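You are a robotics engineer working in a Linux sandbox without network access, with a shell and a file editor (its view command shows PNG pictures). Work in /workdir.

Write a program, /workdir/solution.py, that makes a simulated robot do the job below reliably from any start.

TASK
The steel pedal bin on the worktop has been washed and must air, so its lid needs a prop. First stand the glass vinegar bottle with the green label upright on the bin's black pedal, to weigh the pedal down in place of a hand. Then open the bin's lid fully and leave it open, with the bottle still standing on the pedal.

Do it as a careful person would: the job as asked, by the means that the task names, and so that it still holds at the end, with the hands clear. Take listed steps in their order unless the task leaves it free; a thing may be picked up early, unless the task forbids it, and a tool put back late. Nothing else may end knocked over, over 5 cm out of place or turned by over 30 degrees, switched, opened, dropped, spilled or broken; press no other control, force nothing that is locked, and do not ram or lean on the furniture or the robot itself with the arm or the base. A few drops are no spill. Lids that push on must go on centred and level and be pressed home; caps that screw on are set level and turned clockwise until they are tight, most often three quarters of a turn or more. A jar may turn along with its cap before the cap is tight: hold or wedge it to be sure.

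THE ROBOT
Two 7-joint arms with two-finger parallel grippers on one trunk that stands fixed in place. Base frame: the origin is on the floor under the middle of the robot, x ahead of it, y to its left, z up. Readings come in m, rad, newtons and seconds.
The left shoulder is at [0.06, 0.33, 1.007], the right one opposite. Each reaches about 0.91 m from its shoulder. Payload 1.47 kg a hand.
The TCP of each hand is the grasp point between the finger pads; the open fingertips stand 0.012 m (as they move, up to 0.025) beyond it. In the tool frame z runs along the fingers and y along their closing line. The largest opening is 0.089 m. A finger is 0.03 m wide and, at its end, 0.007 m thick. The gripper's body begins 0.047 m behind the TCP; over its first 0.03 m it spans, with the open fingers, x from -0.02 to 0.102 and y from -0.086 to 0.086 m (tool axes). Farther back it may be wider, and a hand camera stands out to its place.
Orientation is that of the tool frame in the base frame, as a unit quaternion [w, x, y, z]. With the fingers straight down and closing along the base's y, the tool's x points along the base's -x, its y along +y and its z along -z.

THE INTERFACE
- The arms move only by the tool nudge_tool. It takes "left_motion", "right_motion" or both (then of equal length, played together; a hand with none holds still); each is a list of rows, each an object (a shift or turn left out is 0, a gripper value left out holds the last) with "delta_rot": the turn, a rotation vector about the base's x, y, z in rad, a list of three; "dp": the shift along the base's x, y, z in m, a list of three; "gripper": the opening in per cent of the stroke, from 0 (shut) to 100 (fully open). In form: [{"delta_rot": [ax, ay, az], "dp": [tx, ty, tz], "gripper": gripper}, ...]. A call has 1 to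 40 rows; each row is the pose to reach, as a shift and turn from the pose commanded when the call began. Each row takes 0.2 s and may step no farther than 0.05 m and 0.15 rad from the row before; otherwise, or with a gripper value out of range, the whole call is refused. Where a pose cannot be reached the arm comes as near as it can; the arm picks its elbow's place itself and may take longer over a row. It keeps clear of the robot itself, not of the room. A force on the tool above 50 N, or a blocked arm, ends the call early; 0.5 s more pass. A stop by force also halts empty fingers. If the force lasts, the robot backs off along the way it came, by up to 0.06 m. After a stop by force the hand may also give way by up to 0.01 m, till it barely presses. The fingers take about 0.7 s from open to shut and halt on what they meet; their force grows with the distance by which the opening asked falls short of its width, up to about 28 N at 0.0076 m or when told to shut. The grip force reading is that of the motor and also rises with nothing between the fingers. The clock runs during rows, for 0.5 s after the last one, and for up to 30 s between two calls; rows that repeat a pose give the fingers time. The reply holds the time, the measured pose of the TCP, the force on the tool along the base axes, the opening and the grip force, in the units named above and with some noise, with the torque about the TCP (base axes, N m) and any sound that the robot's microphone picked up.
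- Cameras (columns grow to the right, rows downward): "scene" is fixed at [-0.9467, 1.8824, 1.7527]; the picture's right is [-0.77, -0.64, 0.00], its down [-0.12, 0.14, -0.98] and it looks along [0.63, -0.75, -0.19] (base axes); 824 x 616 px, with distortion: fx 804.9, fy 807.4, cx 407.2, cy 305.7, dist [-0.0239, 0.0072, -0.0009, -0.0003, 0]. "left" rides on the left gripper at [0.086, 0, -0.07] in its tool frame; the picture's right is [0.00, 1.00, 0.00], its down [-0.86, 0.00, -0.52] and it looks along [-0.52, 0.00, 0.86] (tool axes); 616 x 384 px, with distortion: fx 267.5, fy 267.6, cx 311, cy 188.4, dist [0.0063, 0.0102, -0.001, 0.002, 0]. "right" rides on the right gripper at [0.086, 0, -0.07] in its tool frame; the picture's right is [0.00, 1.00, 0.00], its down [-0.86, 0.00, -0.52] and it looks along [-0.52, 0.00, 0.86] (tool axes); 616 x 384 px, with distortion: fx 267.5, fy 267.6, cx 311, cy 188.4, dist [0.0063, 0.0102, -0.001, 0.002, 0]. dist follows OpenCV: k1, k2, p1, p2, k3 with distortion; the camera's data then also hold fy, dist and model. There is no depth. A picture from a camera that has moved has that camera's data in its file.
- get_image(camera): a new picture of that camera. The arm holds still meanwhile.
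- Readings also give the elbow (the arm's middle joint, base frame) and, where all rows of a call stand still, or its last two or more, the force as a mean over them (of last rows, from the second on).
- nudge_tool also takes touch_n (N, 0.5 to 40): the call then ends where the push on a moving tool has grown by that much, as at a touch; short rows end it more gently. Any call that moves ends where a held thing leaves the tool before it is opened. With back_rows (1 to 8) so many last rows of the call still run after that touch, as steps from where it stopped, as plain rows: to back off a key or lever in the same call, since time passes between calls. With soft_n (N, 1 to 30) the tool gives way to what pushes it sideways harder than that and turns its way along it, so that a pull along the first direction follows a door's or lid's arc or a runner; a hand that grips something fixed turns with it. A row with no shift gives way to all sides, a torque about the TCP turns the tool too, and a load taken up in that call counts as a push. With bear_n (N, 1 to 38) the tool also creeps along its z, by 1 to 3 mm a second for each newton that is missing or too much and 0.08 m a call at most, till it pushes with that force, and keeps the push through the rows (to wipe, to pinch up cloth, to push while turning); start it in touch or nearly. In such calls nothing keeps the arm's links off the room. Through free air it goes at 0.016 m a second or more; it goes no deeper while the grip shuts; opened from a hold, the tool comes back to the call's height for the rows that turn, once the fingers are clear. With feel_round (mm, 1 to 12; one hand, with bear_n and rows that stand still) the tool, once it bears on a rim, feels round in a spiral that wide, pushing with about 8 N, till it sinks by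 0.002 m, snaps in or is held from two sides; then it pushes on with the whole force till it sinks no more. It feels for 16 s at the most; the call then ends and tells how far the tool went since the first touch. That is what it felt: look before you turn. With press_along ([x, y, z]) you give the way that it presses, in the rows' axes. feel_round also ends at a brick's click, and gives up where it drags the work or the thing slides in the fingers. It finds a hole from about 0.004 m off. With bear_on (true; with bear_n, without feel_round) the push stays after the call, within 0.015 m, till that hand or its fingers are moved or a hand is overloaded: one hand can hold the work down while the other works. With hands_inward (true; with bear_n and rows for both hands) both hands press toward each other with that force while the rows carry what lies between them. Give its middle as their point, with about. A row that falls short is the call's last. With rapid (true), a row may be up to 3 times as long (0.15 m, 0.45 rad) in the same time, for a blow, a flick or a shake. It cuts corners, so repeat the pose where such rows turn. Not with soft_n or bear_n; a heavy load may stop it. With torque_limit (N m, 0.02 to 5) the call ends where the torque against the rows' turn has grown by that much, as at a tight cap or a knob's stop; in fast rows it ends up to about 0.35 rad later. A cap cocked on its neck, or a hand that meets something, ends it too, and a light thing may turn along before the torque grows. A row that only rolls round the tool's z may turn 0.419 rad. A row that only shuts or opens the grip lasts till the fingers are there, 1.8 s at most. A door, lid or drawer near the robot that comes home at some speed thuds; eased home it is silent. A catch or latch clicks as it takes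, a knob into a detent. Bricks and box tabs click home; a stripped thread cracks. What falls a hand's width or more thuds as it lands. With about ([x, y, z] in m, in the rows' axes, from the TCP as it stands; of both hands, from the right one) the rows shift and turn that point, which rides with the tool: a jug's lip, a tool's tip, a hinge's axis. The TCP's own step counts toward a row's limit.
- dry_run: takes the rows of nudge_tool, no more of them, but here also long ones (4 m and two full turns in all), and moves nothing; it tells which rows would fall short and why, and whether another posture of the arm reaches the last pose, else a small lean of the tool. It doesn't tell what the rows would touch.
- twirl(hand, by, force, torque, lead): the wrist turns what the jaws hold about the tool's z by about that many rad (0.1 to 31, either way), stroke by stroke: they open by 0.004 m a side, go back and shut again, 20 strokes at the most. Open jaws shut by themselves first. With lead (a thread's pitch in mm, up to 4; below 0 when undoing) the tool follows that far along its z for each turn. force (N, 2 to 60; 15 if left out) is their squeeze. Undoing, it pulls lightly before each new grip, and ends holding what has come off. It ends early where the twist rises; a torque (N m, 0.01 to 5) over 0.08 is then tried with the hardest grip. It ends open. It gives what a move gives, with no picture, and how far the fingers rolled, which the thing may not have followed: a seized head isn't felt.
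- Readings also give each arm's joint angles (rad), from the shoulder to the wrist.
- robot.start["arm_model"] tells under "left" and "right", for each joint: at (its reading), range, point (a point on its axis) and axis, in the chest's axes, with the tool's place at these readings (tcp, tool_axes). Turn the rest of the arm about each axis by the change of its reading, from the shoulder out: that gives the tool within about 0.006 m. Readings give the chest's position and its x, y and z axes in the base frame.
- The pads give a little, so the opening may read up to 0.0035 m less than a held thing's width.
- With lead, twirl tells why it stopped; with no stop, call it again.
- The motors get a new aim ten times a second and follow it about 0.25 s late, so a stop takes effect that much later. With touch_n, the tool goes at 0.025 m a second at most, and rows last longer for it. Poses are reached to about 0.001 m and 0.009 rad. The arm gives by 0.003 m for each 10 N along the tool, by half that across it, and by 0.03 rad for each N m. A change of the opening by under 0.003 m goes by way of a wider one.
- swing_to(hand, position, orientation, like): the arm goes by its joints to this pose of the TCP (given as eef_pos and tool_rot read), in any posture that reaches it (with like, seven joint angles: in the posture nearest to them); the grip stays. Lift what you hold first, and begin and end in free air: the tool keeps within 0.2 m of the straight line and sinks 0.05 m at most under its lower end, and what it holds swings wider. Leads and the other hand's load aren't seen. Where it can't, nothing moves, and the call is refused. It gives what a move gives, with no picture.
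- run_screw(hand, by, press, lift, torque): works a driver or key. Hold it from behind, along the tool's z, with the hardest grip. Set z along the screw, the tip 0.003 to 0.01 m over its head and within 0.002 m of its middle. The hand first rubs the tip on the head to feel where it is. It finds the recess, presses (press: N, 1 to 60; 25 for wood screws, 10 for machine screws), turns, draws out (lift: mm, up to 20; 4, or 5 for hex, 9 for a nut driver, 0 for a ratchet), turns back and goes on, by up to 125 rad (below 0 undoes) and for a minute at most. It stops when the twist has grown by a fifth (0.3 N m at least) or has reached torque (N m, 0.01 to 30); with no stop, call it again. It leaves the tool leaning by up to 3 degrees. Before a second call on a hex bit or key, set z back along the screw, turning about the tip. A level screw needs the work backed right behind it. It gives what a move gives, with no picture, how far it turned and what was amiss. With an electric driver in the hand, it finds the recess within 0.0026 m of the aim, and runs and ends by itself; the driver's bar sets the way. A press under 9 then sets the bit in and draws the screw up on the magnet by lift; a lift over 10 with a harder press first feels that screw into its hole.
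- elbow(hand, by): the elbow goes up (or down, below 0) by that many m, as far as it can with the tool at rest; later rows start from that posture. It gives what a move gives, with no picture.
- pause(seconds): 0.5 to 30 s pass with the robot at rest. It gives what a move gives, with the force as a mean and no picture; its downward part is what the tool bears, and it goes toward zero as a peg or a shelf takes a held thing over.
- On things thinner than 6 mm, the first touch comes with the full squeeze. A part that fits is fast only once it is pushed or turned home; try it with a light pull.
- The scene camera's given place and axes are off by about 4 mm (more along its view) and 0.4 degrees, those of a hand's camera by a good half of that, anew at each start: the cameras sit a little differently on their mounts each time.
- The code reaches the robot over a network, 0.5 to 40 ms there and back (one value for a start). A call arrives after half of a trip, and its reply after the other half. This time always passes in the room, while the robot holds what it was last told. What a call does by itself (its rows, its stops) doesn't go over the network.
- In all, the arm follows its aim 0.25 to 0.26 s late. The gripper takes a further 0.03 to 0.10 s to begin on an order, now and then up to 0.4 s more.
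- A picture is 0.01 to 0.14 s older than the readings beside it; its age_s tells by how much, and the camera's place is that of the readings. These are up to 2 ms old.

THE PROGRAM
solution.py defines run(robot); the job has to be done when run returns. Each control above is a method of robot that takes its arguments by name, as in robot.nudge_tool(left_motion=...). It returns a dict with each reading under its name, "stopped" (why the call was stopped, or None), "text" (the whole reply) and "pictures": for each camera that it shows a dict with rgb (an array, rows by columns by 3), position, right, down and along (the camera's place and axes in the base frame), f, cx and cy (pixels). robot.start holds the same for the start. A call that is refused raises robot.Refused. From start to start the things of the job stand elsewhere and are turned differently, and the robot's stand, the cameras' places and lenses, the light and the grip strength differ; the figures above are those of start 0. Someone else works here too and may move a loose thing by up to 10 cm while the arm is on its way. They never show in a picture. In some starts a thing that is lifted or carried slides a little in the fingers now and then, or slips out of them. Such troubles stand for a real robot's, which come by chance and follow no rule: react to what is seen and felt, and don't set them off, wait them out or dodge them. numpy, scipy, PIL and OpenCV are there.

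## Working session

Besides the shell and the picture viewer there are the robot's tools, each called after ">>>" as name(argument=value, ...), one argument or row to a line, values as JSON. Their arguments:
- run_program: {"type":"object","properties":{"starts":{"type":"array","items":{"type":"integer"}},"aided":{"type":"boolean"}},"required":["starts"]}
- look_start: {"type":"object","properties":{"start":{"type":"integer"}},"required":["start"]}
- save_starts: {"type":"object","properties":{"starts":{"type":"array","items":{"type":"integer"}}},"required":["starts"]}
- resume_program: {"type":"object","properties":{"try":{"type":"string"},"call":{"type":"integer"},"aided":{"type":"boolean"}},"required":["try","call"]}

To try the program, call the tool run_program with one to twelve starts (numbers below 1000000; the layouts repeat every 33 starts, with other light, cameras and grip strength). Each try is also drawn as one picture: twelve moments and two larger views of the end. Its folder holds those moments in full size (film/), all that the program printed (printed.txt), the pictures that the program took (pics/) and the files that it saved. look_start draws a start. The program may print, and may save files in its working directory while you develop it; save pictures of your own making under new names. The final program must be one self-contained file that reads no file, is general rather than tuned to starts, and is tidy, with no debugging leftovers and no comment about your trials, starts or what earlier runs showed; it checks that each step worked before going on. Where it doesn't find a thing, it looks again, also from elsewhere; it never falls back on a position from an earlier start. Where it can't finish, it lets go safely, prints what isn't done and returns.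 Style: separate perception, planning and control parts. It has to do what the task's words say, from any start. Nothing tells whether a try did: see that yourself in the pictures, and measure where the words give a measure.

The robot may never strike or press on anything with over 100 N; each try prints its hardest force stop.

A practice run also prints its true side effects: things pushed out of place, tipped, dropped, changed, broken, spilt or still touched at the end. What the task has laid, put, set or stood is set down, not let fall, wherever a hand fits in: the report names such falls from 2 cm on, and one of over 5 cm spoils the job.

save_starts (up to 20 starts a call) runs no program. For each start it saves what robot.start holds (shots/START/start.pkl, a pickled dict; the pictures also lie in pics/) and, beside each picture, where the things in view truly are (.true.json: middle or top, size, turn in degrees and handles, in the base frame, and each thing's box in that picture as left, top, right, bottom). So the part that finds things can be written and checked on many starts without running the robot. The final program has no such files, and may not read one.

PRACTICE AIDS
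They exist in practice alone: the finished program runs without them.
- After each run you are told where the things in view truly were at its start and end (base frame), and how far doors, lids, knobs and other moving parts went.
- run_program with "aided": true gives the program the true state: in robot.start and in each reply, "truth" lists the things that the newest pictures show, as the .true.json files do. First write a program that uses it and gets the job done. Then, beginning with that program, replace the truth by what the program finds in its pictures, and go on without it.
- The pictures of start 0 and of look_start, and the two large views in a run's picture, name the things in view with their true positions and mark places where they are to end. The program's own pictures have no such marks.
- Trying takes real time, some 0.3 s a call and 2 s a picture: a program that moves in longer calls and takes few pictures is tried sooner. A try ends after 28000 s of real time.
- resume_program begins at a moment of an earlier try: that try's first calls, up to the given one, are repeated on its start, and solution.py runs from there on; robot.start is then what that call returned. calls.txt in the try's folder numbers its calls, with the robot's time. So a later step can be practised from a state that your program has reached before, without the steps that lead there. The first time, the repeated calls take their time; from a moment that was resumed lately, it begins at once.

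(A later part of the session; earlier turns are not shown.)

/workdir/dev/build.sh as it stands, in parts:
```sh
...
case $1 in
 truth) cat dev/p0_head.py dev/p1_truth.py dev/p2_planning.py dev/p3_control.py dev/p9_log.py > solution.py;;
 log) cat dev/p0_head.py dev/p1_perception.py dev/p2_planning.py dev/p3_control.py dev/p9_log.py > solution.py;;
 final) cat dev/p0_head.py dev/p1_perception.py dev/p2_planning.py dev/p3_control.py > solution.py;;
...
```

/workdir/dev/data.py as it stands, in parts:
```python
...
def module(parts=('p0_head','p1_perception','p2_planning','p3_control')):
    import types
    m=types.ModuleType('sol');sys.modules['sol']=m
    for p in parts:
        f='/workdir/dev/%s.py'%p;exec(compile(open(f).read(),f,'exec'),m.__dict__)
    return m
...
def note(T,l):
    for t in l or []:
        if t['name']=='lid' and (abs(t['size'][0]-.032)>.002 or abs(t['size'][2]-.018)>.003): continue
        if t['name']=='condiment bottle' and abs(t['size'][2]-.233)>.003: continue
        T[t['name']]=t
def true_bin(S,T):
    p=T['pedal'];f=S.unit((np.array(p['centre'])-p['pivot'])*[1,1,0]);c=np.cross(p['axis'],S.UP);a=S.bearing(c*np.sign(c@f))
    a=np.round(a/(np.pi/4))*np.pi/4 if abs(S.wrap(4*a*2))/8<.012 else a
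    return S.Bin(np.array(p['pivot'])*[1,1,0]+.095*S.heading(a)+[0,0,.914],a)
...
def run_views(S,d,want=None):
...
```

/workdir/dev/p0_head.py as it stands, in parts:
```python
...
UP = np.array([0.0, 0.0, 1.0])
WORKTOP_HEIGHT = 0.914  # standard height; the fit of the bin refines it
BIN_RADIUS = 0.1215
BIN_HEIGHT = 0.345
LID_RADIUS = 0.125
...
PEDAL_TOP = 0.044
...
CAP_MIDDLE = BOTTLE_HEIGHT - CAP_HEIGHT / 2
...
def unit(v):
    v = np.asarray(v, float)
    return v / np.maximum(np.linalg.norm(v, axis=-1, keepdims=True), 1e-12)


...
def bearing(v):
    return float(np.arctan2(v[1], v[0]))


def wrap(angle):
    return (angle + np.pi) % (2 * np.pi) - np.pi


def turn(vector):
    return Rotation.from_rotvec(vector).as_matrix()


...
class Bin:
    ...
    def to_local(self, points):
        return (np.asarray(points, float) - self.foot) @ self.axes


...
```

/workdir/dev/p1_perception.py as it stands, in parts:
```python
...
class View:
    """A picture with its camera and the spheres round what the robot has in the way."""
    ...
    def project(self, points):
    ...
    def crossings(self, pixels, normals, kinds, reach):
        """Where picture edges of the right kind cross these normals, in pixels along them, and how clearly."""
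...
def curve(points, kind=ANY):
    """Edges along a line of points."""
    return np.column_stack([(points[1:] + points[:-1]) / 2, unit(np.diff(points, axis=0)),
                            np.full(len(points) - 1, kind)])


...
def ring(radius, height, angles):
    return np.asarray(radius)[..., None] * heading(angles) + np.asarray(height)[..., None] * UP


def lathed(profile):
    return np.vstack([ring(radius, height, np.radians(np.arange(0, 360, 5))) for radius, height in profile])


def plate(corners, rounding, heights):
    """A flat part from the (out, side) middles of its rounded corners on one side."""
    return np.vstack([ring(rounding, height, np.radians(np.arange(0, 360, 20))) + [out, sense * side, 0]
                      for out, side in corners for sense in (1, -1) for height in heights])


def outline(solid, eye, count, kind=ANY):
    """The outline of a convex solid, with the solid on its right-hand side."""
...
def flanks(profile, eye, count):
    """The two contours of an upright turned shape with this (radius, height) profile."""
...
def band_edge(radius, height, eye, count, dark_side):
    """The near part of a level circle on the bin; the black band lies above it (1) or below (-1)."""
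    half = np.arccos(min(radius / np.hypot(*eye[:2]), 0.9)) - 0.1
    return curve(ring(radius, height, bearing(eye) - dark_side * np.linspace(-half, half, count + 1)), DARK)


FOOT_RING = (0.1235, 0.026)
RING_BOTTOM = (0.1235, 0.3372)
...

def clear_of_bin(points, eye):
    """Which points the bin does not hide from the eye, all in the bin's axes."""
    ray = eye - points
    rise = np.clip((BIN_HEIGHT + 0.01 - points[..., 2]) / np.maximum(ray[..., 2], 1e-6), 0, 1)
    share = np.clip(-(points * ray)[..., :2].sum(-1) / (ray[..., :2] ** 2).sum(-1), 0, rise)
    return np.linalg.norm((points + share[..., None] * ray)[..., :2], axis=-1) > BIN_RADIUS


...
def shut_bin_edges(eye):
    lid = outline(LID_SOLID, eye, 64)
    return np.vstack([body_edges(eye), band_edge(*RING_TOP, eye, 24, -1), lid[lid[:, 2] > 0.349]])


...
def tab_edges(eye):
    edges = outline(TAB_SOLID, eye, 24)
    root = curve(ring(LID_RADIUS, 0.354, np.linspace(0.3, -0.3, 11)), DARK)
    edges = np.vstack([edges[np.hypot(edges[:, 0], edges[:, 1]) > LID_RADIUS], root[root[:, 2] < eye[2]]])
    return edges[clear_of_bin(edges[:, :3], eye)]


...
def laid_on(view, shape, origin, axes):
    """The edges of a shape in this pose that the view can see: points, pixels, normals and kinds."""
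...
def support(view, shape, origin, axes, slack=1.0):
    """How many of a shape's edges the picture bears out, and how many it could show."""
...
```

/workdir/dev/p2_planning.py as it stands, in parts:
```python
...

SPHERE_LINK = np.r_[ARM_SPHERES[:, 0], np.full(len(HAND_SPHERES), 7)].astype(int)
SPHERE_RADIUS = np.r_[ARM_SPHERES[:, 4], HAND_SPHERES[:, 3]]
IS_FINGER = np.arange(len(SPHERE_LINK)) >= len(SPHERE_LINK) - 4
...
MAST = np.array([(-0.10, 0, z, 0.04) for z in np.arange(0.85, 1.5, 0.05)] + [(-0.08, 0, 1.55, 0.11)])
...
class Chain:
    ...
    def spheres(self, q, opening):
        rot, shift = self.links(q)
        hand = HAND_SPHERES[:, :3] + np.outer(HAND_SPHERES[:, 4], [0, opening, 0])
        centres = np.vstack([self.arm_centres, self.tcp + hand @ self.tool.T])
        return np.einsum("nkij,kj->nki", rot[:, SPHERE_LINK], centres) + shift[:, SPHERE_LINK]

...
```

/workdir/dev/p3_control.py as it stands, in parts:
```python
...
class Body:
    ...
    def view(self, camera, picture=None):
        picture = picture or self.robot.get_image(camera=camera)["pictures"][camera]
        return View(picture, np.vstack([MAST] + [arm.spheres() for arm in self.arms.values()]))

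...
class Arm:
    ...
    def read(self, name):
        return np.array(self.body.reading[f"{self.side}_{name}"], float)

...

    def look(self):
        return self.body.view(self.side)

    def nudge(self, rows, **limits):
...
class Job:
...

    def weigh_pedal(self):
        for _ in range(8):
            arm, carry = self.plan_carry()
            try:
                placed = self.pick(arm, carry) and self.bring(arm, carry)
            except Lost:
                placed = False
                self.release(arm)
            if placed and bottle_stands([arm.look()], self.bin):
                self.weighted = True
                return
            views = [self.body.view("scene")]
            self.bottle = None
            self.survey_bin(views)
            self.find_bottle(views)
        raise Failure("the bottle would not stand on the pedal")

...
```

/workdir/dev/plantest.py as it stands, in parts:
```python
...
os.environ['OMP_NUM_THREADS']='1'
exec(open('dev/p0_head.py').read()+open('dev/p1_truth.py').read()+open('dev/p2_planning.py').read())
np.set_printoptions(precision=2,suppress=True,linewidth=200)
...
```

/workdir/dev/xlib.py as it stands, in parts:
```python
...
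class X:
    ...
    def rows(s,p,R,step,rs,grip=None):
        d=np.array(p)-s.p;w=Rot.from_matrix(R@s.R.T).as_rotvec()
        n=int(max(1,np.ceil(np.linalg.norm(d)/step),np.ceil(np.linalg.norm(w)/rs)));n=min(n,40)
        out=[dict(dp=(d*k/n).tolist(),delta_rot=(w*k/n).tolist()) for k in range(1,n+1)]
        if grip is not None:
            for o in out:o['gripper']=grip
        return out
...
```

```bash
cd /workdir; cat >> dev/data.py <<'E'
def overlay(S,view,items,scale=2,box=None):
    import cv2
    im=cv2.resize((view.rgb**.6*255).astype('u1'),None,fx=scale,fy=scale,interpolation=cv2.INTER_CUBIC)
    for shape,o,ax in items:
        p,px,n,k=S.laid_on(view,shape,o,ax)
        if not len(p): continue
        off,cl=view.crossings(px,n,k,3);q=(cl*np.exp(-.5*off**2)).max(1)
        for u,nn,kk,qq in zip(px,n,k,q):
            c=(0,255,0) if qq>.5 else (255,255,0) if qq>.2 else (255,0,0)
            u=(u+.5)*scale-.5;cv2.circle(im,tuple(np.round(u*16).astype(int)),24,c,-1,cv2.LINE_AA,4)
            if kk: cv2.line(im,tuple(np.round(u).astype(int)),tuple(np.round(u+6*nn).astype(int)),(0,255,255))
    if box: im=im[box[1]*scale:box[3]*scale,box[0]*scale:box[2]*scale]
    return im
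def tile(ims,cols,f):
    h=max(i.shape[0] for i in ims);w=max(i.shape[1] for i in ims);W=np.zeros((-(-len(ims)//cols)*h,cols*w,3),'u1')
    for k,i in enumerate(ims): W[k//cols*h:k//cols*h+i.shape[0],k%cols*w:k%cols*w+i.shape[1]]=i
    Image.fromarray(W).save(f)
RUNS=[d for d in sorted(glob.glob('/workdir/runs/01[23]*'))]
E
cat > dev/t_fit.py <<'E'
import sys,time;sys.path.insert(0,'/workdir/dev')
from data import *
np.set_printoptions(precision=1,suppress=True,linewidth=200)
S=module();rng=np.random.default_rng(0);ims=[];E=[]
for d in RUNS:
    b,f,V=run_views(S,d,lambda s,k:k==0 and s!='first')
    for v in V:
        B=true_bin(S,v['known']);w=v['view'];t=time.process_time()
        o,ax=S.fit(w,S.shut_bin_edges,B.foot+rng.normal(0,.004,3)*[1,1,0],B.axes,np.array([.02,.02,.004,0,0,0]),12)
        ang=np.radians(np.arange(-180,180,2))
        sc=np.array([[S.support(w,sh,o,S.turn(a*S.UP)@B.axes,1.5)[0] for sh in(S.pedal_edges,S.tab_edges)] for a in ang])
        k=sc.sum(1).argmax();far=np.abs(S.wrap(ang-ang[k]))>.25
        o,ax=S.fit(w,S.whole_bin_edges,o,S.turn(ang[k]*S.UP)@B.axes,np.array([.005,.005,.004,0,0,.05]),5)
        e=np.r_[B.to_local(o)*1000,np.degrees(S.wrap(S.bearing(ax[:,0])-B.front))];E.append(e)
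        print(d[-11:],e,'yaw',sc[k],sc[far].sum(1).max().round(1),[('%.0f/%d'%S.support(w,sh,o,ax)) for sh in(S.shut_bin_edges,S.pedal_edges,S.tab_edges)],'t%.1f'%(time.process_time()-t))
        ims.append(overlay(S,w,[(S.whole_bin_edges,o,ax)],2,(150,60,470,384)))
print(np.mean(E,0),np.std(E,0));tile(ims[-6:],3,'pics/z.png')
E
python3 dev/t_fit.py
```

```text
/012_start1 [   1.8    0.4    0.9 -110.4] yaw [10.4  8.2] 16.3 ['66/141', '9/31', '8/24'] t0.8
012_start10 [ 0.9  0.4 -0.3  0.8] yaw [20.5  6.8] 19.8 ['77/151', '21/32', '5/23'] t0.9
012_start11 [6.4 0.5 4.8 0.5] yaw [20.2  9.3] 13.6 ['70/138', '17/32', '9/23'] t1.0
012_start12 [2.  1.3 1.5 0.2] yaw [22.8  8.1] 14.0 ['79/147', '18/32', '7/22'] t1.0
/012_start2 [-0.3 -1.2  0.4  0.2] yaw [19.7  4.4] 14.5 ['84/155', '20/32', '3/20'] t1.0
/012_start3 [ 6.2 -1.7  6.4 -0.8] yaw [20.3  4.5] 15.7 ['72/136', '19/32', '4/17'] t1.0
/012_start4 [1.5 3.6 3.2 0.1] yaw [25.  6.] 12.7 ['61/142', '23/32', '5/22'] t0.7
/012_start5 [ 5.6 -4.5  5.3 -0.3] yaw [24.4  4.5] 18.7 ['70/140', '23/32', '4/18'] t0.9
/012_start6 [  11.     2.5    3.5 -105.7] yaw [ 9.8 10.2] 18.9 ['73/139', '8/32', '9/24'] t0.9
/012_start7 [0.7 0.3 1.  1.9] yaw [18.4  4.2] 16.4 ['87/147', '15/32', '2/19'] t0.7
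/012_start8 [ 6.1 -0.5  7.6  0.1] yaw [20.   4.6] 17.9 ['70/132', '19/32', '4/19'] t0.9
/012_start9 [ 2.5 -1.2  3.7 -0.4] yaw [22.8  7.5] 16.9 ['67/146', '23/32', '6/23'] t1.1
/013_start1 [   2.3    0.1    1.2 -110.4] yaw [9.8 8.9] 18.2 ['66/141', '8/31', '8/24'] t0.9
013_start10 [ 0.6  0.3 -0.4  0.6] yaw [21.9  6.7] 17.8 ['75/152', '21/32', '5/23'] t1.1
013_start13 [ 0.8 -1.5  0.   0.1] yaw [22.6  7.9] 14.6 ['81/149', '21/32', '6/21'] t1.0
013_start14 [ 3.2  0.5  3.2 -0.2] yaw [23.1  4.9] 15.9 ['71/139', '21/32', '3/19'] t1.1
013_start15 [-2.2  0.7 -3.4  0. ] yaw [23.6  4.9] 13.8 ['61/142', '23/32', '5/20'] t0.9
013_start16 [-1.   0.4  2.   0.3] yaw [19.1  8.1] 14.6 ['69/144', '21/32', '6/22'] t0.7
013_start17 [ 2.9  2.6  1.7 -0. ] yaw [21.   6.2] 13.7 ['69/141', '16/32', '6/22'] t0.9
013_start18 [ 5.6 -1.   8.6 -0.6] yaw [10.7  0.6] 11.1 ['55/131', '15/32', '0/18'] t0.8
/013_start6 [ 7.4  3.2  2.2 -0.3] yaw [19.2  0.8] 19.8 ['71/140', '19/32', '1/7'] t0.5
/013_start7 [0.7 0.3 1.1 1.9] yaw [18.8  4.3] 16.4 ['88/147', '16/32', '2/19'] t0.6
[  2.9   0.3   2.5 -14.7] [ 3.1  1.7  2.7 37.4]
```

View /workdir/pics/z.png

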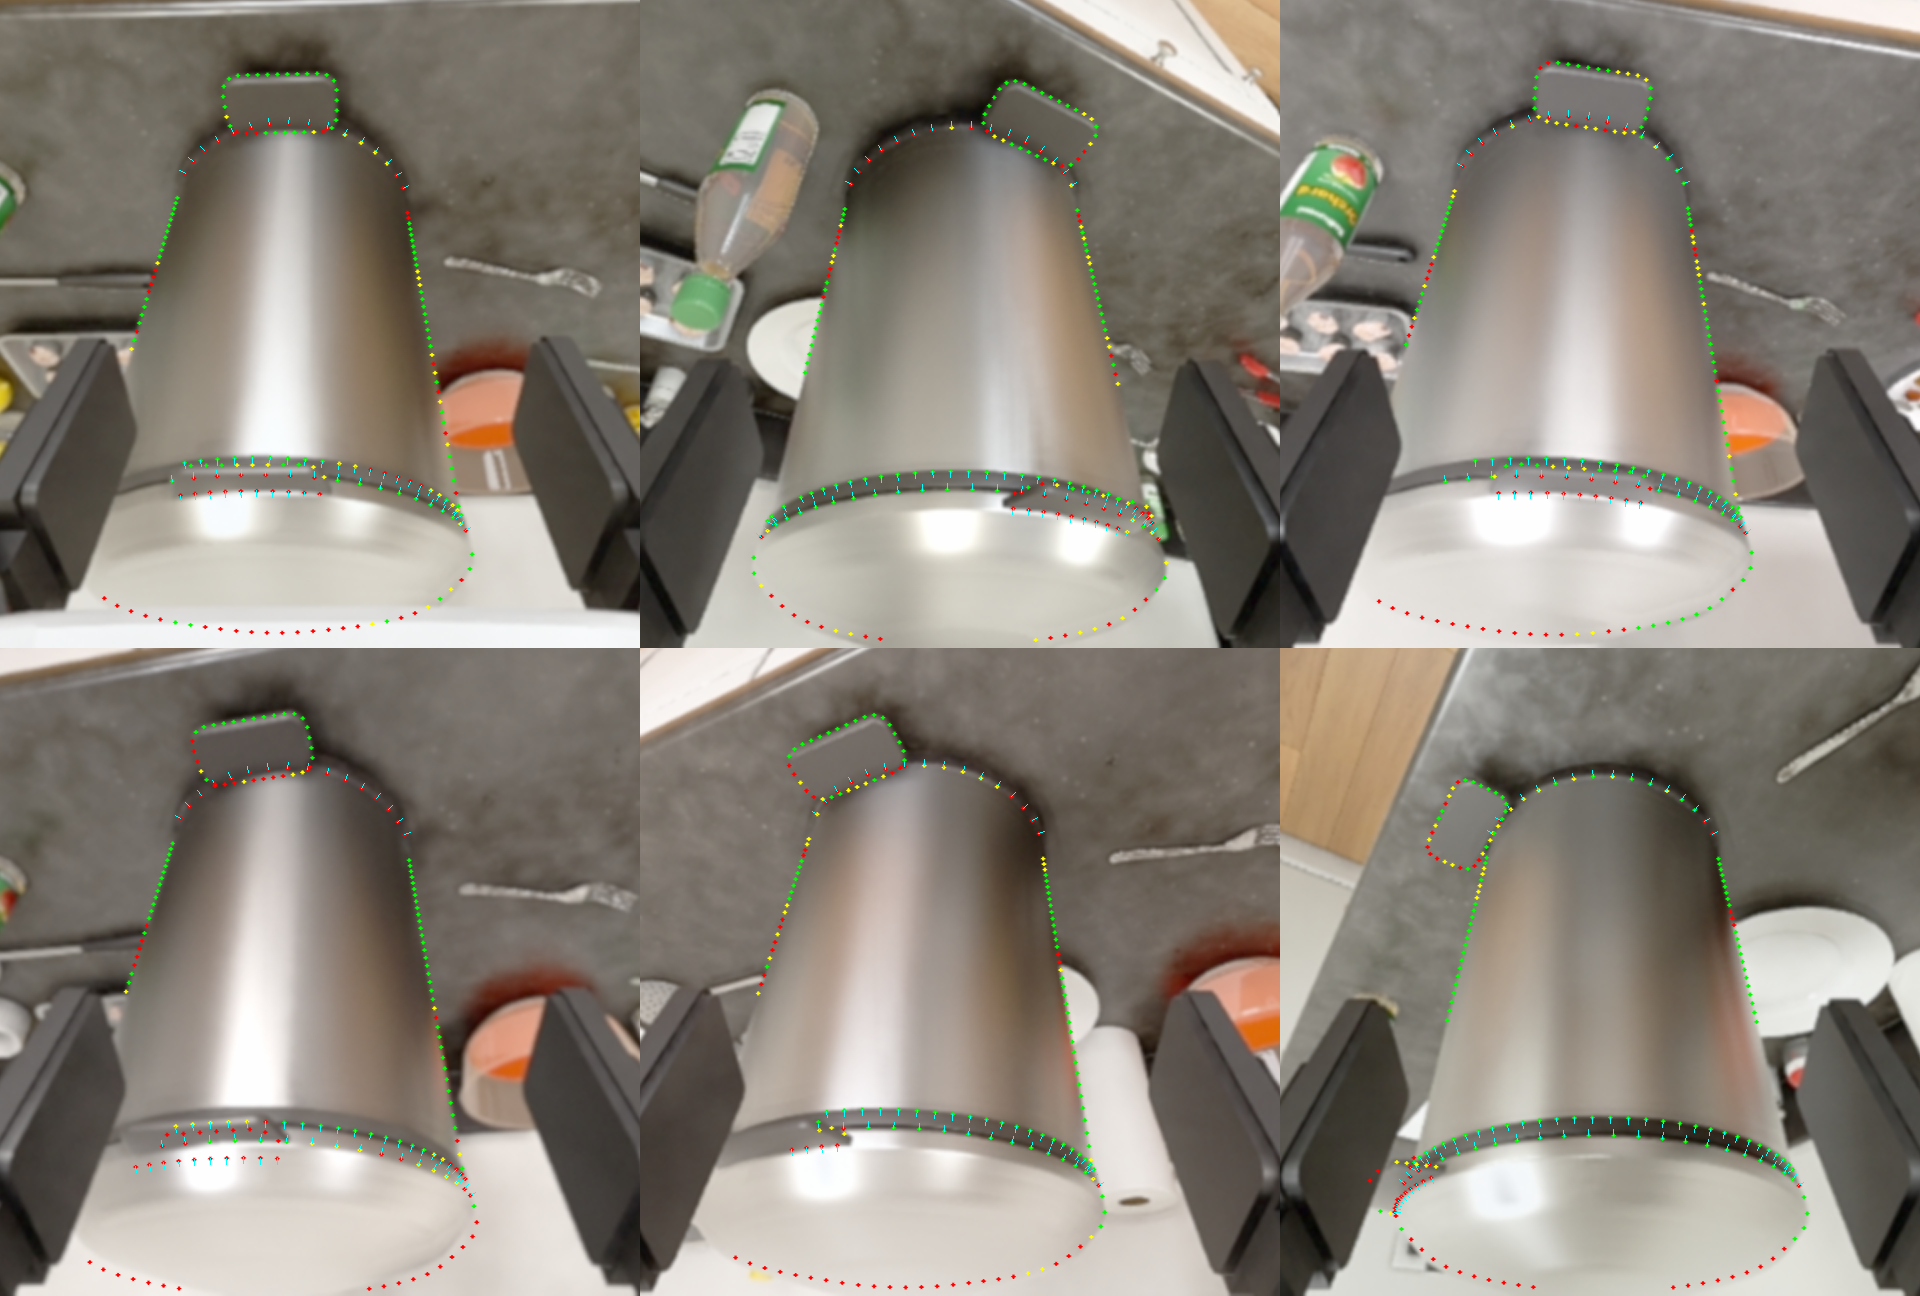

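```bash
cd /workdir; python3 - <<'E'
import sys;sys.path.insert(0,'dev')
from data import *
import cv2
S=module();ims=[]
for d,ks in (('013_start15',(0,4,9,10,12)),('013_start6',(0,1,9,13))):
    b,f,V=run_views(S,'runs/'+d,lambda s,k:k in ks and s!='first')
    for v in V:
        w=v['view'];m=cv2.resize(np.isfinite(w.free_range).astype('u1'),tuple(w.size),interpolation=0)>0
        im=(w.rgb**.6*255);im[m]=im[m]*[1,.7,.7]+[30,0,0];ims.append(im.clip(0,255).astype('u1'))
tile(ims,3,'pics/z.png')
E
```

```text
(no output)
```

View /workdir/pics/z.png

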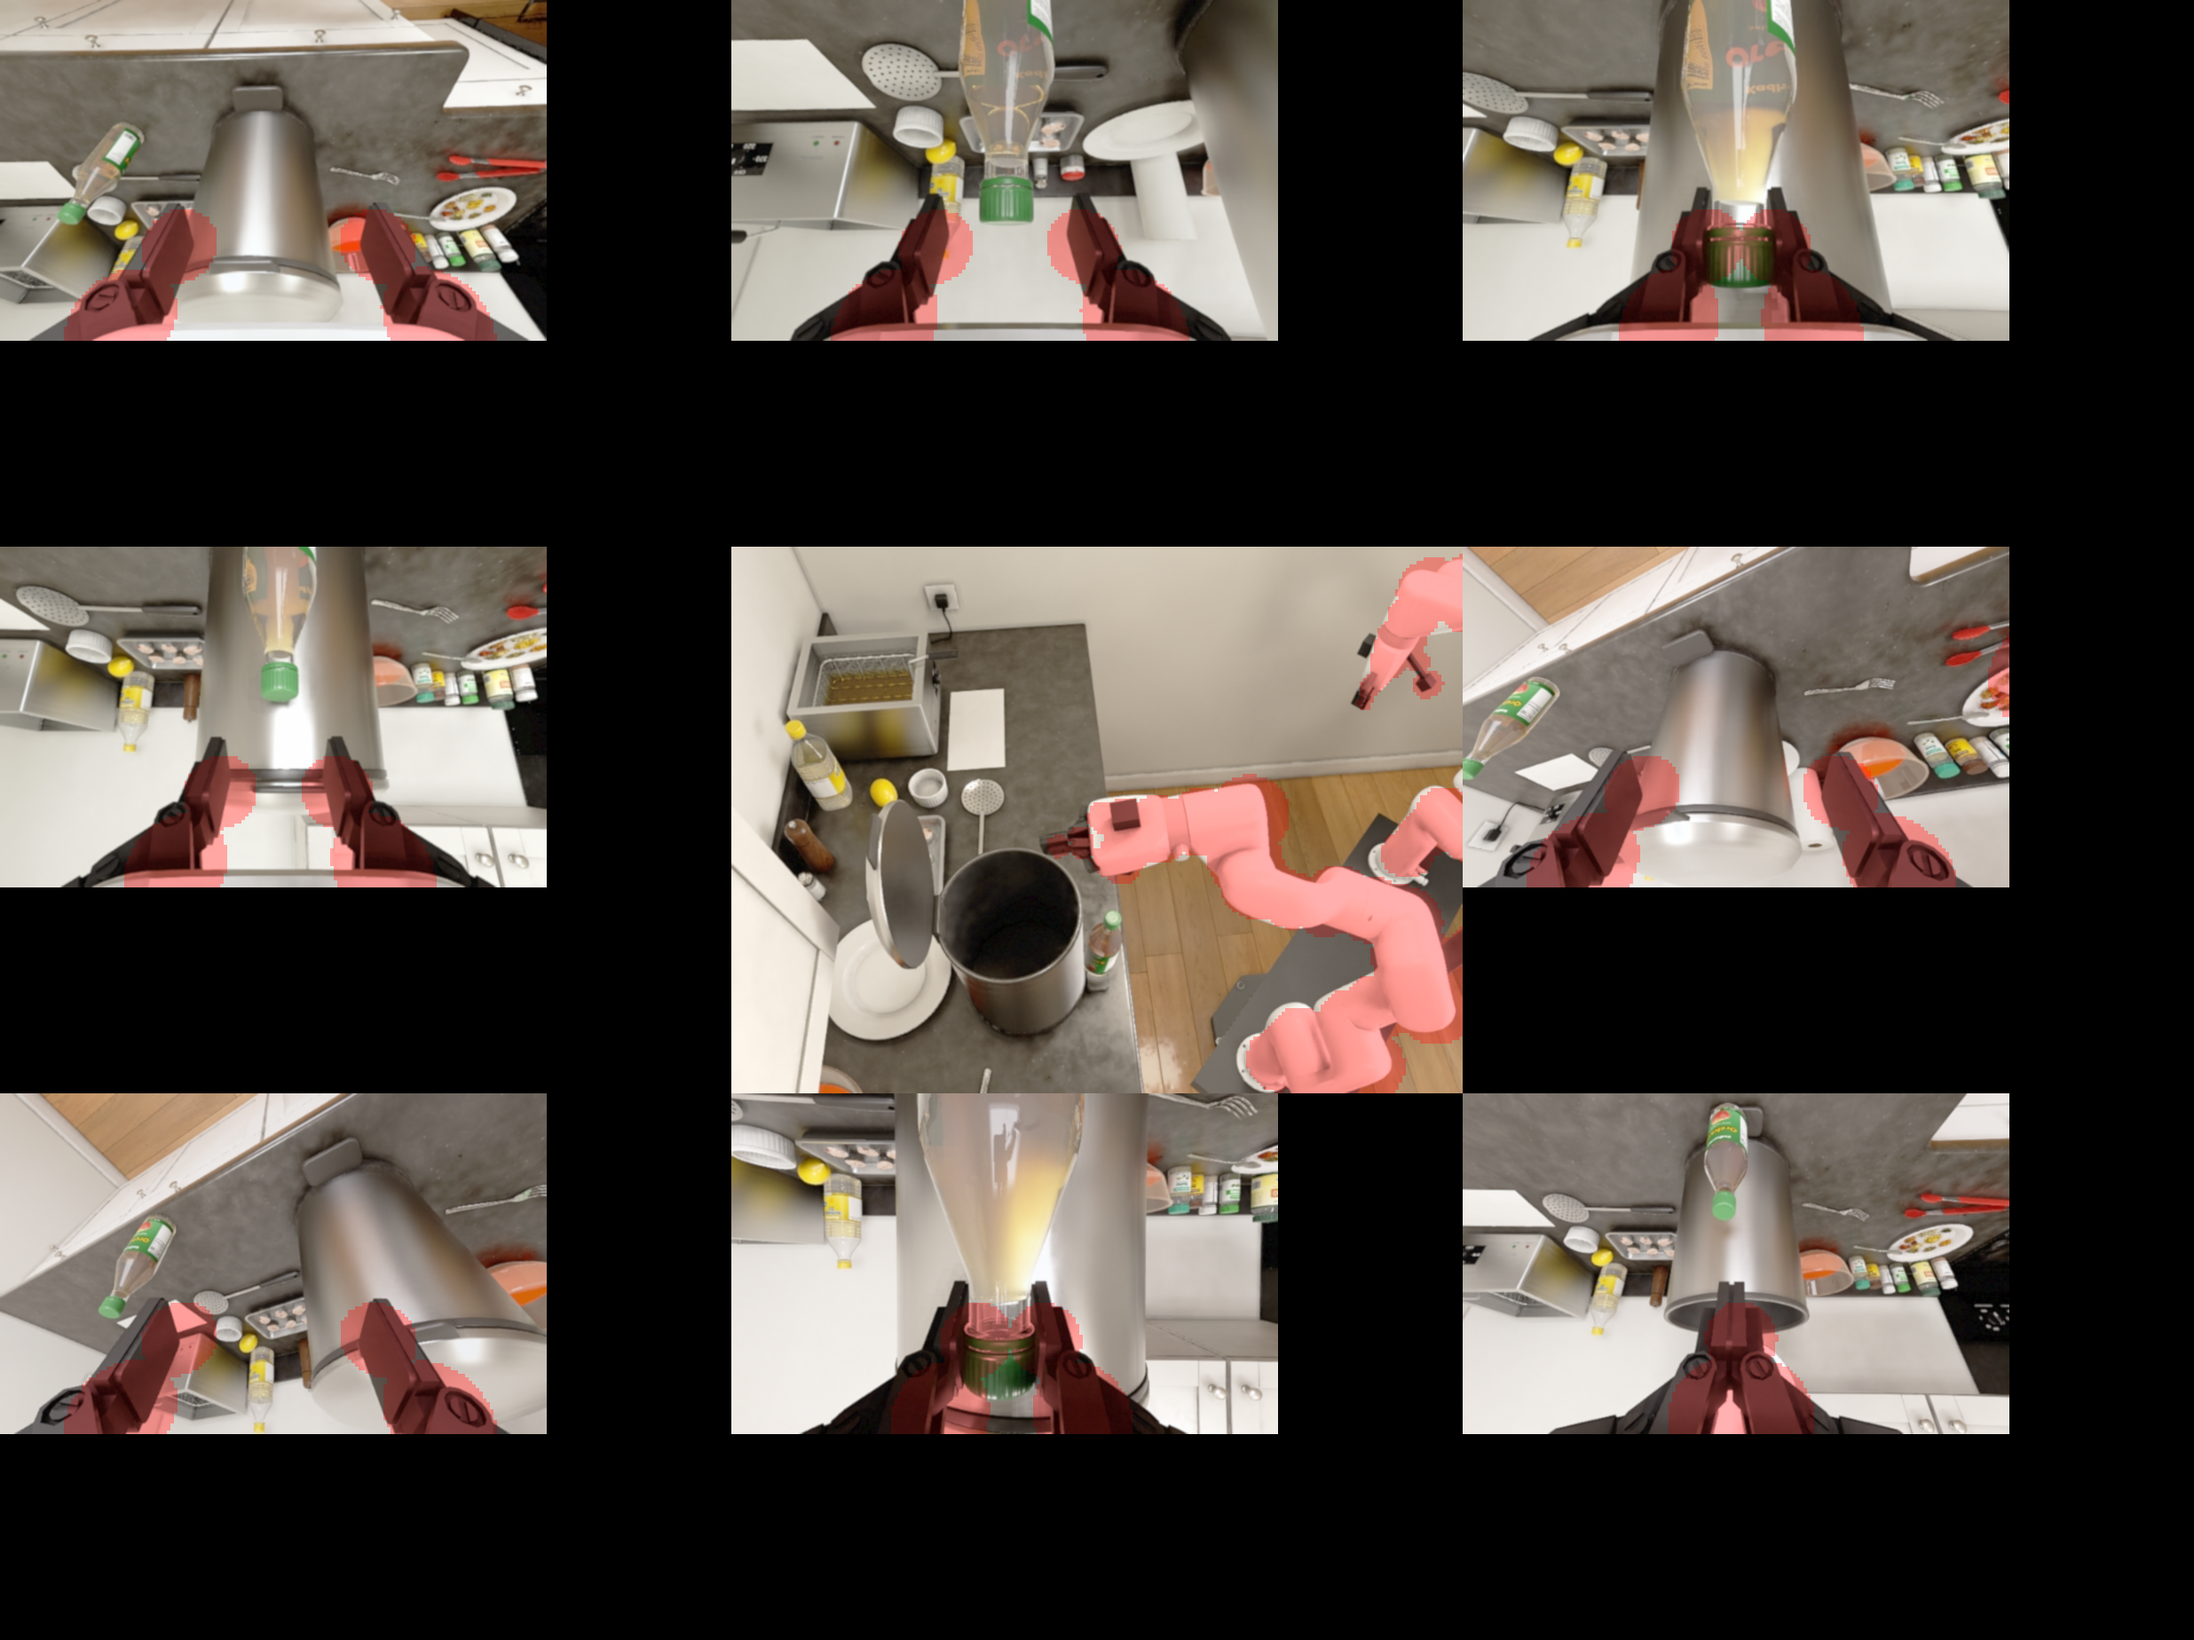

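```bash
cd /workdir; python3 - <<'E'
import re
p='dev/p3_control.py';s=open(p).read()
s=s.replace("return View(picture, np.vstack([MAST] + [arm.spheres() for arm in self.arms.values()]))","return View(picture, np.vstack([MAST] + [arm.silhouette() for arm in self.arms.values()]))")
s=s.replace('''    def look(self):
        return self.body.view(self.side)
''','''    def silhouette(self):
        """Spheres round what the arm hides from a camera, closely fitted at the fingers."""
        position, orientation = self.pose
        fingers = np.vstack([(FINGER_SPHERES + [0, self.width / 2, 0, 0]) * [1, sense, 1, 1] for sense in (1, -1)])
        fingers[:, :3] = position + fingers[:, :3] @ orientation.T
        return np.vstack([self.spheres()[~IS_FINGER], fingers])

    def look(self):
        return self.body.view(self.side)
''')
open(p,'w').write(s)
p='dev/p2_planning.py';s=open(p).read()
s=s.replace('''SPHERE_LINK = np.r_''','''# Smaller spheres along one finger, with y from its pad: x, y, z, radius.
FINGER_SPHERES = np.array([(x, 0.006, z, 0.0065) for x in (-0.01, 0, 0.01) for z in (-0.02, -0.008, 0.004, 0.014)]
                          + [(0, 0.017, -0.034, 0.017)])

SPHERE_LINK = np.r_''',1)
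open(p,'w').write(s)
E
cat > dev/t_cal.py <<'E'
import sys,time;sys.path.insert(0,'/workdir/dev')
from data import *
np.set_printoptions(precision=2,suppress=True,linewidth=200)
S=module()
sel=lambda f,c:(lambda e:(lambda x:x[c(x)])(f(e)))
parts={'flank':lambda e:S.flanks([(S.BIN_RADIUS,.035),(S.BIN_RADIUS,.33)],e,36),'foot':lambda e:S.band_edge(*S.FOOT_RING,e,16,-1),'rb':lambda e:S.band_edge(*S.RING_BOTTOM,e,32,1),'rt':lambda e:S.band_edge(*S.RING_TOP,e,24,-1),
 'lid1':sel(lambda e:S.outline(S.LID_SOLID,e,64),lambda x:(x[:,2]>.349)&(x[:,2]<.36)),'lid2':sel(lambda e:S.outline(S.LID_SOLID,e,64),lambda x:(x[:,2]>.36)&(x[:,2]<.372)),'lid3':sel(lambda e:S.outline(S.LID_SOLID,e,64),lambda x:(x[:,2]>.372)),
 'pedf':sel(S.pedal_edges,lambda x:x[:,0]>.172),'pedb':sel(S.pedal_edges,lambda x:x[:,0]<.128),'peds':sel(S.pedal_edges,lambda x:np.abs(x[:,1])>.045),
 'tabf':sel(S.tab_edges,lambda x:(x[:,0]>.141)&(x[:,6]==0)),'tabs':sel(S.tab_edges,lambda x:(np.abs(x[:,1])>.032)&(x[:,6]==0)),'tabr':sel(S.tab_edges,lambda x:x[:,6]==1)}
bparts={'capside':sel(S.cap_edges,lambda x:np.abs(x[:,5])>.9),'captop':sel(S.cap_edges,lambda x:(np.abs(x[:,5])<.5)&(x[:,2]>0)),'capbot':sel(S.cap_edges,lambda x:(np.abs(x[:,5])<.5)&(x[:,2]<0))}
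for lo,hi in((0,.06),(.06,.11),(.11,.127),(.127,.142),(.142,.16),(.16,.18),(.18,.195),(.195,.21)):
    bparts['g%.3f'%((lo+hi)/2)]=sel(lambda e:S.flanks(S.GLASS,e,80),lambda x,lo=lo,hi=hi:(x[:,2]+S.CAP_MIDDLE>lo)&(x[:,2]+S.CAP_MIDDLE<=hi))
names=list(parts)+list(bparts);rows=[];cams={}
def collect(w,P,o,ax,o0,ax0,cam,R):
    for nm,sh in P.items():
        p,px,n,k=S.laid_on(w,sh,o,ax)
        if not len(p): continue
        off,cl=w.crossings(px,n,k,4);q=cl*np.exp(-.5*(off/2)**2);j=q.argmax(1);ok=q.max(1)>.3
        p,px,n,off=p[ok],px[ok],n[ok],off[np.arange(len(j)),j][ok]
        if not len(p): continue
        loc=(p-o)@ax;p0=o0+loc@ax0.T;px0=w.project(p0);res=off+((px-px0)*n).sum(1)
        J=lambda m:((w.project(p0+1e-4*m)-px0)*n).sum(1)/1e-4
        rad=S.unit(loc*[1,1,0])
        if nm in('peds','tabs'): rad=S.unit(loc*[0,1,0])
        if nm in('pedf','pedb','tabf'): rad=rad*0+[1,0,0]
        A=np.column_stack([J(rad@ax0.T),J(S.UP)]+[J(a) for a in w.axes]+[J(np.cross(a,p0-w.eye)) for a in w.axes])
        rows.append((names.index(nm),cams.setdefault(cam,len(cams)),A,res))
for d in RUNS:
    if d.endswith(('012_start1','012_start6','012_start7','012_start10')): continue
    b,f,V=run_views(S,d,lambda s,k:s!='first' and (k<5 or s=='weigh_pedal'))
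    for v in V:
        w=v['view'];B=true_bin(S,v['known']);cam=(d,v['camera'])
        if v['camera']=='scene': continue
        if 'pick' not in v['step']:
            sh=S.whole_bin_edges if v['k']<2 else S.body_edges
            o,ax=S.fit(w,sh,B.foot,B.axes,np.array([.004,.004,.004,0,0,.01]),6)
            collect(w,parts if v['k']<2 else {k:parts[k] for k in('flank','rb')},o,ax,B.foot,B.axes,cam,None)
        if v['k']<5:
            c=np.array(v['known']['condiment bottle']['centre']);c[2]=.914+S.CAP_MIDDLE
            o,ax=S.fit(w,S.bottle_edges,c,np.eye(3),np.array([.004,.004,.004,0,0,0]),9)
            collect(w,bparts,o,ax,c,np.eye(3),cam,None)
nP=2*len(names);N=nP+6*len(cams);A=[];y=[];pid=[]
for i,c,a,r in rows:
    M=np.zeros((len(r),N));M[:,2*i:2*i+2]=a[:,:2];M[:,nP+6*c:nP+6*c+6]=a[:,2:];A.append(M);y.append(r);pid+=[i]*len(r)
A=np.vstack(A);y=np.concatenate(y);pid=np.array(pid);sig=np.r_[np.full(nP,.002),np.tile([.002]*3+[.004]*3,len(cams))];W=np.ones(len(y))
for i,nm in enumerate(names):
    if nm[0]=='g' or nm in('flank','capside','peds','tabs'): sig[2*i+1]=1e-6
    if nm in('captop','capbot'): sig[2*i]=1e-6
for _ in range(8):
    x=np.linalg.solve((A.T*W)@A/4+np.diag(sig**-2),(A.T*W)@y/4);r=y-A@x;W=1/(1+(r/.7)**2)
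for i,nm in enumerate(names): print(nm,'dr,dh mm',1000*x[2*i:2*i+2],'n',(pid==i).sum(),'mad %.2f'%np.median(np.abs(r[pid==i])))
C=x[nP:].reshape(-1,6);print('cam mean',C.mean(0)*1000,'std',C.std(0)*1000)
pickle.dump({k:C[i] for k,i in cams.items()},open('/tmp/cams.pkl','wb'))
E
python3 dev/t_cal.py
```

```text
flank dr,dh mm [ 0.36 -0.  ] n 3156 mad 0.40
foot dr,dh mm [ 1.55 -3.2 ] n 325 mad 0.54
rb dr,dh mm [-0.94  0.74] n 1250 mad 0.19
rt dr,dh mm [-1.03  2.03] n 505 mad 0.21
lid1 dr,dh mm [0.3  2.91] n 148 mad 0.34
lid2 dr,dh mm [1.16 4.01] n 199 mad 1.00
lid3 dr,dh mm [0.28 1.45] n 9 mad 1.76
pedf dr,dh mm [-0.3  -0.07] n 376 mad 0.36
pedb dr,dh mm [ 1.21 -0.4 ] n 321 mad 0.59
peds dr,dh mm [ 0.29 -0.  ] n 305 mad 0.36
tabf dr,dh mm [-0.51  2.77] n 186 mad 0.50
tabs dr,dh mm [1.5 0. ] n 53 mad 2.03
tabr dr,dh mm [-1.27  3.65] n 18 mad 0.45
capside dr,dh mm [-0.12  0.  ] n 1024 mad 0.44
captop dr,dh mm [0.   1.11] n 833 mad 0.45
capbot dr,dh mm [0.   1.83] n 1005 mad 0.32
g0.030 dr,dh mm [ 0.49 -0.  ] n 1317 mad 0.36
g0.085 dr,dh mm [ 0.29 -0.  ] n 1919 mad 0.47
g0.118 dr,dh mm [0.34 0.  ] n 862 mad 0.70
g0.135 dr,dh mm [0.54 0.  ] n 841 mad 0.92
g0.151 dr,dh mm [0.87 0.  ] n 1089 mad 0.77
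g0.170 dr,dh mm [ 0.45 -0.  ] n 1227 mad 0.53
g0.188 dr,dh mm [0.01 0.  ] n 989 mad 0.54
g0.203 dr,dh mm [0.27 0.  ] n 644 mad 0.61
cam mean [-0.33 -0.4   0.1   0.66 -1.13 -0.06] std [1.4  1.01 3.34 1.83 2.63 1.96]
```

```bash
cd /workdir; python3 - <<'E'
p='dev/p1_perception.py';s=open(p).read()
a=s.index('FOOT_RING =');b=s.index('def clear_of_bin')
s=s[:a]+'''FOOT_RING = (0.125, 0.023)
RING_BOTTOM = (0.1226, 0.3378)
RING_TOP = (0.124, 0.3483)
LID_SOLID = lathed([(LID_RADIUS, 0.349), (LID_RADIUS, 0.358), (0.107, 0.372), (0.06, 0.381), (0.01, 0.384)])
TAB_SOLID = plate([(0.112, 0.035), (0.1375, 0.029)], 0.006, (0.3525, 0.3565))
PEDAL_SOLID = plate([(0.138, 0.0357), (0.163, 0.0357)], 0.012, (0.036, PEDAL_TOP))
CAP_SOLID = lathed([(0.0152, 0.214), (0.0152, 0.2343), (0.0137, 0.2368)]) - CAP_MIDDLE * UP
GLASS = np.array([(0.0333, 0.006), (0.0333, 0.118), (0.032, 0.135), (0.0284, 0.15), (0.0198, 0.175), (0.0145, 0.19),
                  (0.013, 0.198), (0.013, 0.209)]) - [0, CAP_MIDDLE]


'''+s[b:]
s=s.replace("root = curve(ring(LID_RADIUS, 0.354,","root = curve(ring(0.124, 0.3573,").replace("lid[lid[:, 2] > 0.349]","lid[lid[:, 2] > 0.351]")
open(p,'w').write(s)
p='dev/p0_head.py';s=open(p).read();s=s.replace('BIN_RADIUS = 0.1215','BIN_RADIUS = 0.1218');open(p,'w').write(s)
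E
sed -i 's/x\[:,2\]>.349)&(x\[:,2\]<.36)/x[:,2]>.351)\&(x[:,2]<.362)/; s/(x\[:,2\]>.36)&(x\[:,2\]<.372)/(x[:,2]>.362)\&(x[:,2]<.376)/; s/(x\[:,2\]>.372))/(x[:,2]>.376))/' dev/t_cal.py; python3 dev/t_cal.py; python3 dev/t_fit.py
```

```text
flank dr,dh mm [ 0.09 -0.  ] n 3183 mad 0.39
foot dr,dh mm [ 0.06 -0.68] n 336 mad 0.55
rb dr,dh mm [-0.06  0.36] n 1284 mad 0.19
rt dr,dh mm [0.06 0.54] n 508 mad 0.20
lid1 dr,dh mm [0.15 0.3 ] n 136 mad 0.33
lid2 dr,dh mm [-0.94  1.92] n 317 mad 0.45
lid3 dr,dh mm [0.38 2.12] n 11 mad 0.99
pedf dr,dh mm [-0.4  -0.04] n 384 mad 0.36
pedb dr,dh mm [0.83 0.05] n 333 mad 0.70
peds dr,dh mm [ 0.19 -0.  ] n 317 mad 0.35
tabf dr,dh mm [-0.71  0.4 ] n 179 mad 0.39
tabs dr,dh mm [ 0.71 -0.  ] n 58 mad 0.90
tabr dr,dh mm [-0.3   0.88] n 34 mad 0.21
capside dr,dh mm [ 0. -0.] n 1004 mad 0.43
captop dr,dh mm [0.  0.5] n 858 mad 0.45
capbot dr,dh mm [0.   0.44] n 1028 mad 0.31
g0.030 dr,dh mm [ 0.23 -0.  ] n 1302 mad 0.35
g0.085 dr,dh mm [ 0.11 -0.  ] n 1847 mad 0.40
g0.118 dr,dh mm [0.28 0.  ] n 852 mad 0.53
g0.135 dr,dh mm [0.53 0.  ] n 835 mad 0.77
g0.151 dr,dh mm [ 0.5 -0. ] n 1079 mad 0.63
g0.170 dr,dh mm [ 0.2 -0. ] n 1234 mad 0.50
g0.188 dr,dh mm [-0.08  0.  ] n 1012 mad 0.53
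g0.203 dr,dh mm [ 0.1 -0. ] n 677 mad 0.51
cam mean [-0.34 -0.57  0.28  0.68 -1.01 -0.1 ] std [1.4  1.01 3.35 1.88 2.54 1.92]
/012_start1 [-1.7  1.5 -2.   0.1] yaw [19.6  2. ] 17.7 ['86/153', '16/32', '2/14'] t0.6
012_start10 [ 0.2  0.4 -2.1  0.5] yaw [22.6  9.4] 20.1 ['94/170', '21/32', '8/23'] t0.6
012_start11 [2.2 1.7 1.1 0.3] yaw [23.   8.9] 16.5 ['88/149', '19/32', '8/23'] t0.5
012_start12 [-0.   1.4 -1.2  0.1] yaw [25.  10.4] 15.1 ['107/168', '22/32', '10/22'] t0.6
/012_start2 [-1.  -2.  -1.7  0.1] yaw [22.  6.] 16.4 ['121/171', '20/32', '5/23'] t0.7
/012_start3 [ 4.9 -1.5  4.2 -0.6] yaw [21.9  8.9] 17.2 ['94/145', '20/32', '8/22'] t0.9
/012_start4 [0.  3.6 0.8 0.2] yaw [26.2 10.6] 15.1 ['77/149', '25/32', '10/22'] t0.9
/012_start5 [ 3.8 -4.2  2.5 -0.3] yaw [25.6  9.2] 17.1 ['96/151', '25/32', '9/23'] t0.8
/012_start6 [ 6.2  3.8 -0.  -0.1] yaw [22.   4.7] 17.5 ['89/144', '19/32', '4/15'] t0.6
/012_start7 [-0.4  1.5 -1.1  2.1] yaw [19.2  4.7] 15.2 ['115/168', '16/32', '3/21'] t0.6
/012_start8 [ 4.5 -0.3  5.2  0.3] yaw [21.8  9.6] 16.9 ['90/142', '20/32', '8/23'] t0.8
/012_start9 [ 1.9 -1.4  2.  -0.2] yaw [22.4 10.2] 18.0 ['97/164', '22/32', '9/23'] t0.7
/013_start1 [-1.7  1.5 -2.1 -0.2] yaw [21.1  2. ] 17.4 ['86/152', '18/32', '2/15'] t0.6
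013_start10 [ 0.1  0.3 -2.2  0.2] yaw [23.2 10.1] 18.7 ['95/174', '21/32', '9/23'] t0.5
013_start13 [-0.  -1.6 -1.7  0.1] yaw [23.   9.9] 16.9 ['112/167', '22/32', '8/22'] t0.5
013_start14 [2.3 0.5 1.4 0. ] yaw [23.8  9.9] 15.4 ['87/146', '22/32', '9/23'] t0.7
013_start15 [-0.3  0.7  2.9 -0.2] yaw [13.2  0.9] 11.1 ['61/142', '19/32', '1/22'] t0.9
013_start16 [-1.8  0.3  0.1  0.3] yaw [21.4 10. ] 17.6 ['98/165', '21/32', '8/23'] t0.6
013_start17 [ 1.5  2.3 -0.7 -0. ] yaw [23.5 11.4] 14.6 ['91/154', '19/32', '11/22'] t0.5
013_start18 [ 2.5 -0.6 -1.1 -0.1] yaw [22.9 10.4] 16.0 ['86/154', '21/32', '10/22'] t0.5
/013_start6 [ 6.3  3.7  0.  -0.1] yaw [23.5  3.8] 18.2 ['89/144', '20/32', '4/15'] t0.6
/013_start7 [-0.4  1.7 -1.2  2. ] yaw [19.6  4.8] 15.5 ['116/167', '17/32', '3/21'] t0.6
[1.3 0.6 0.1 0.2] [2.4 1.9 2.1 0.6]
```

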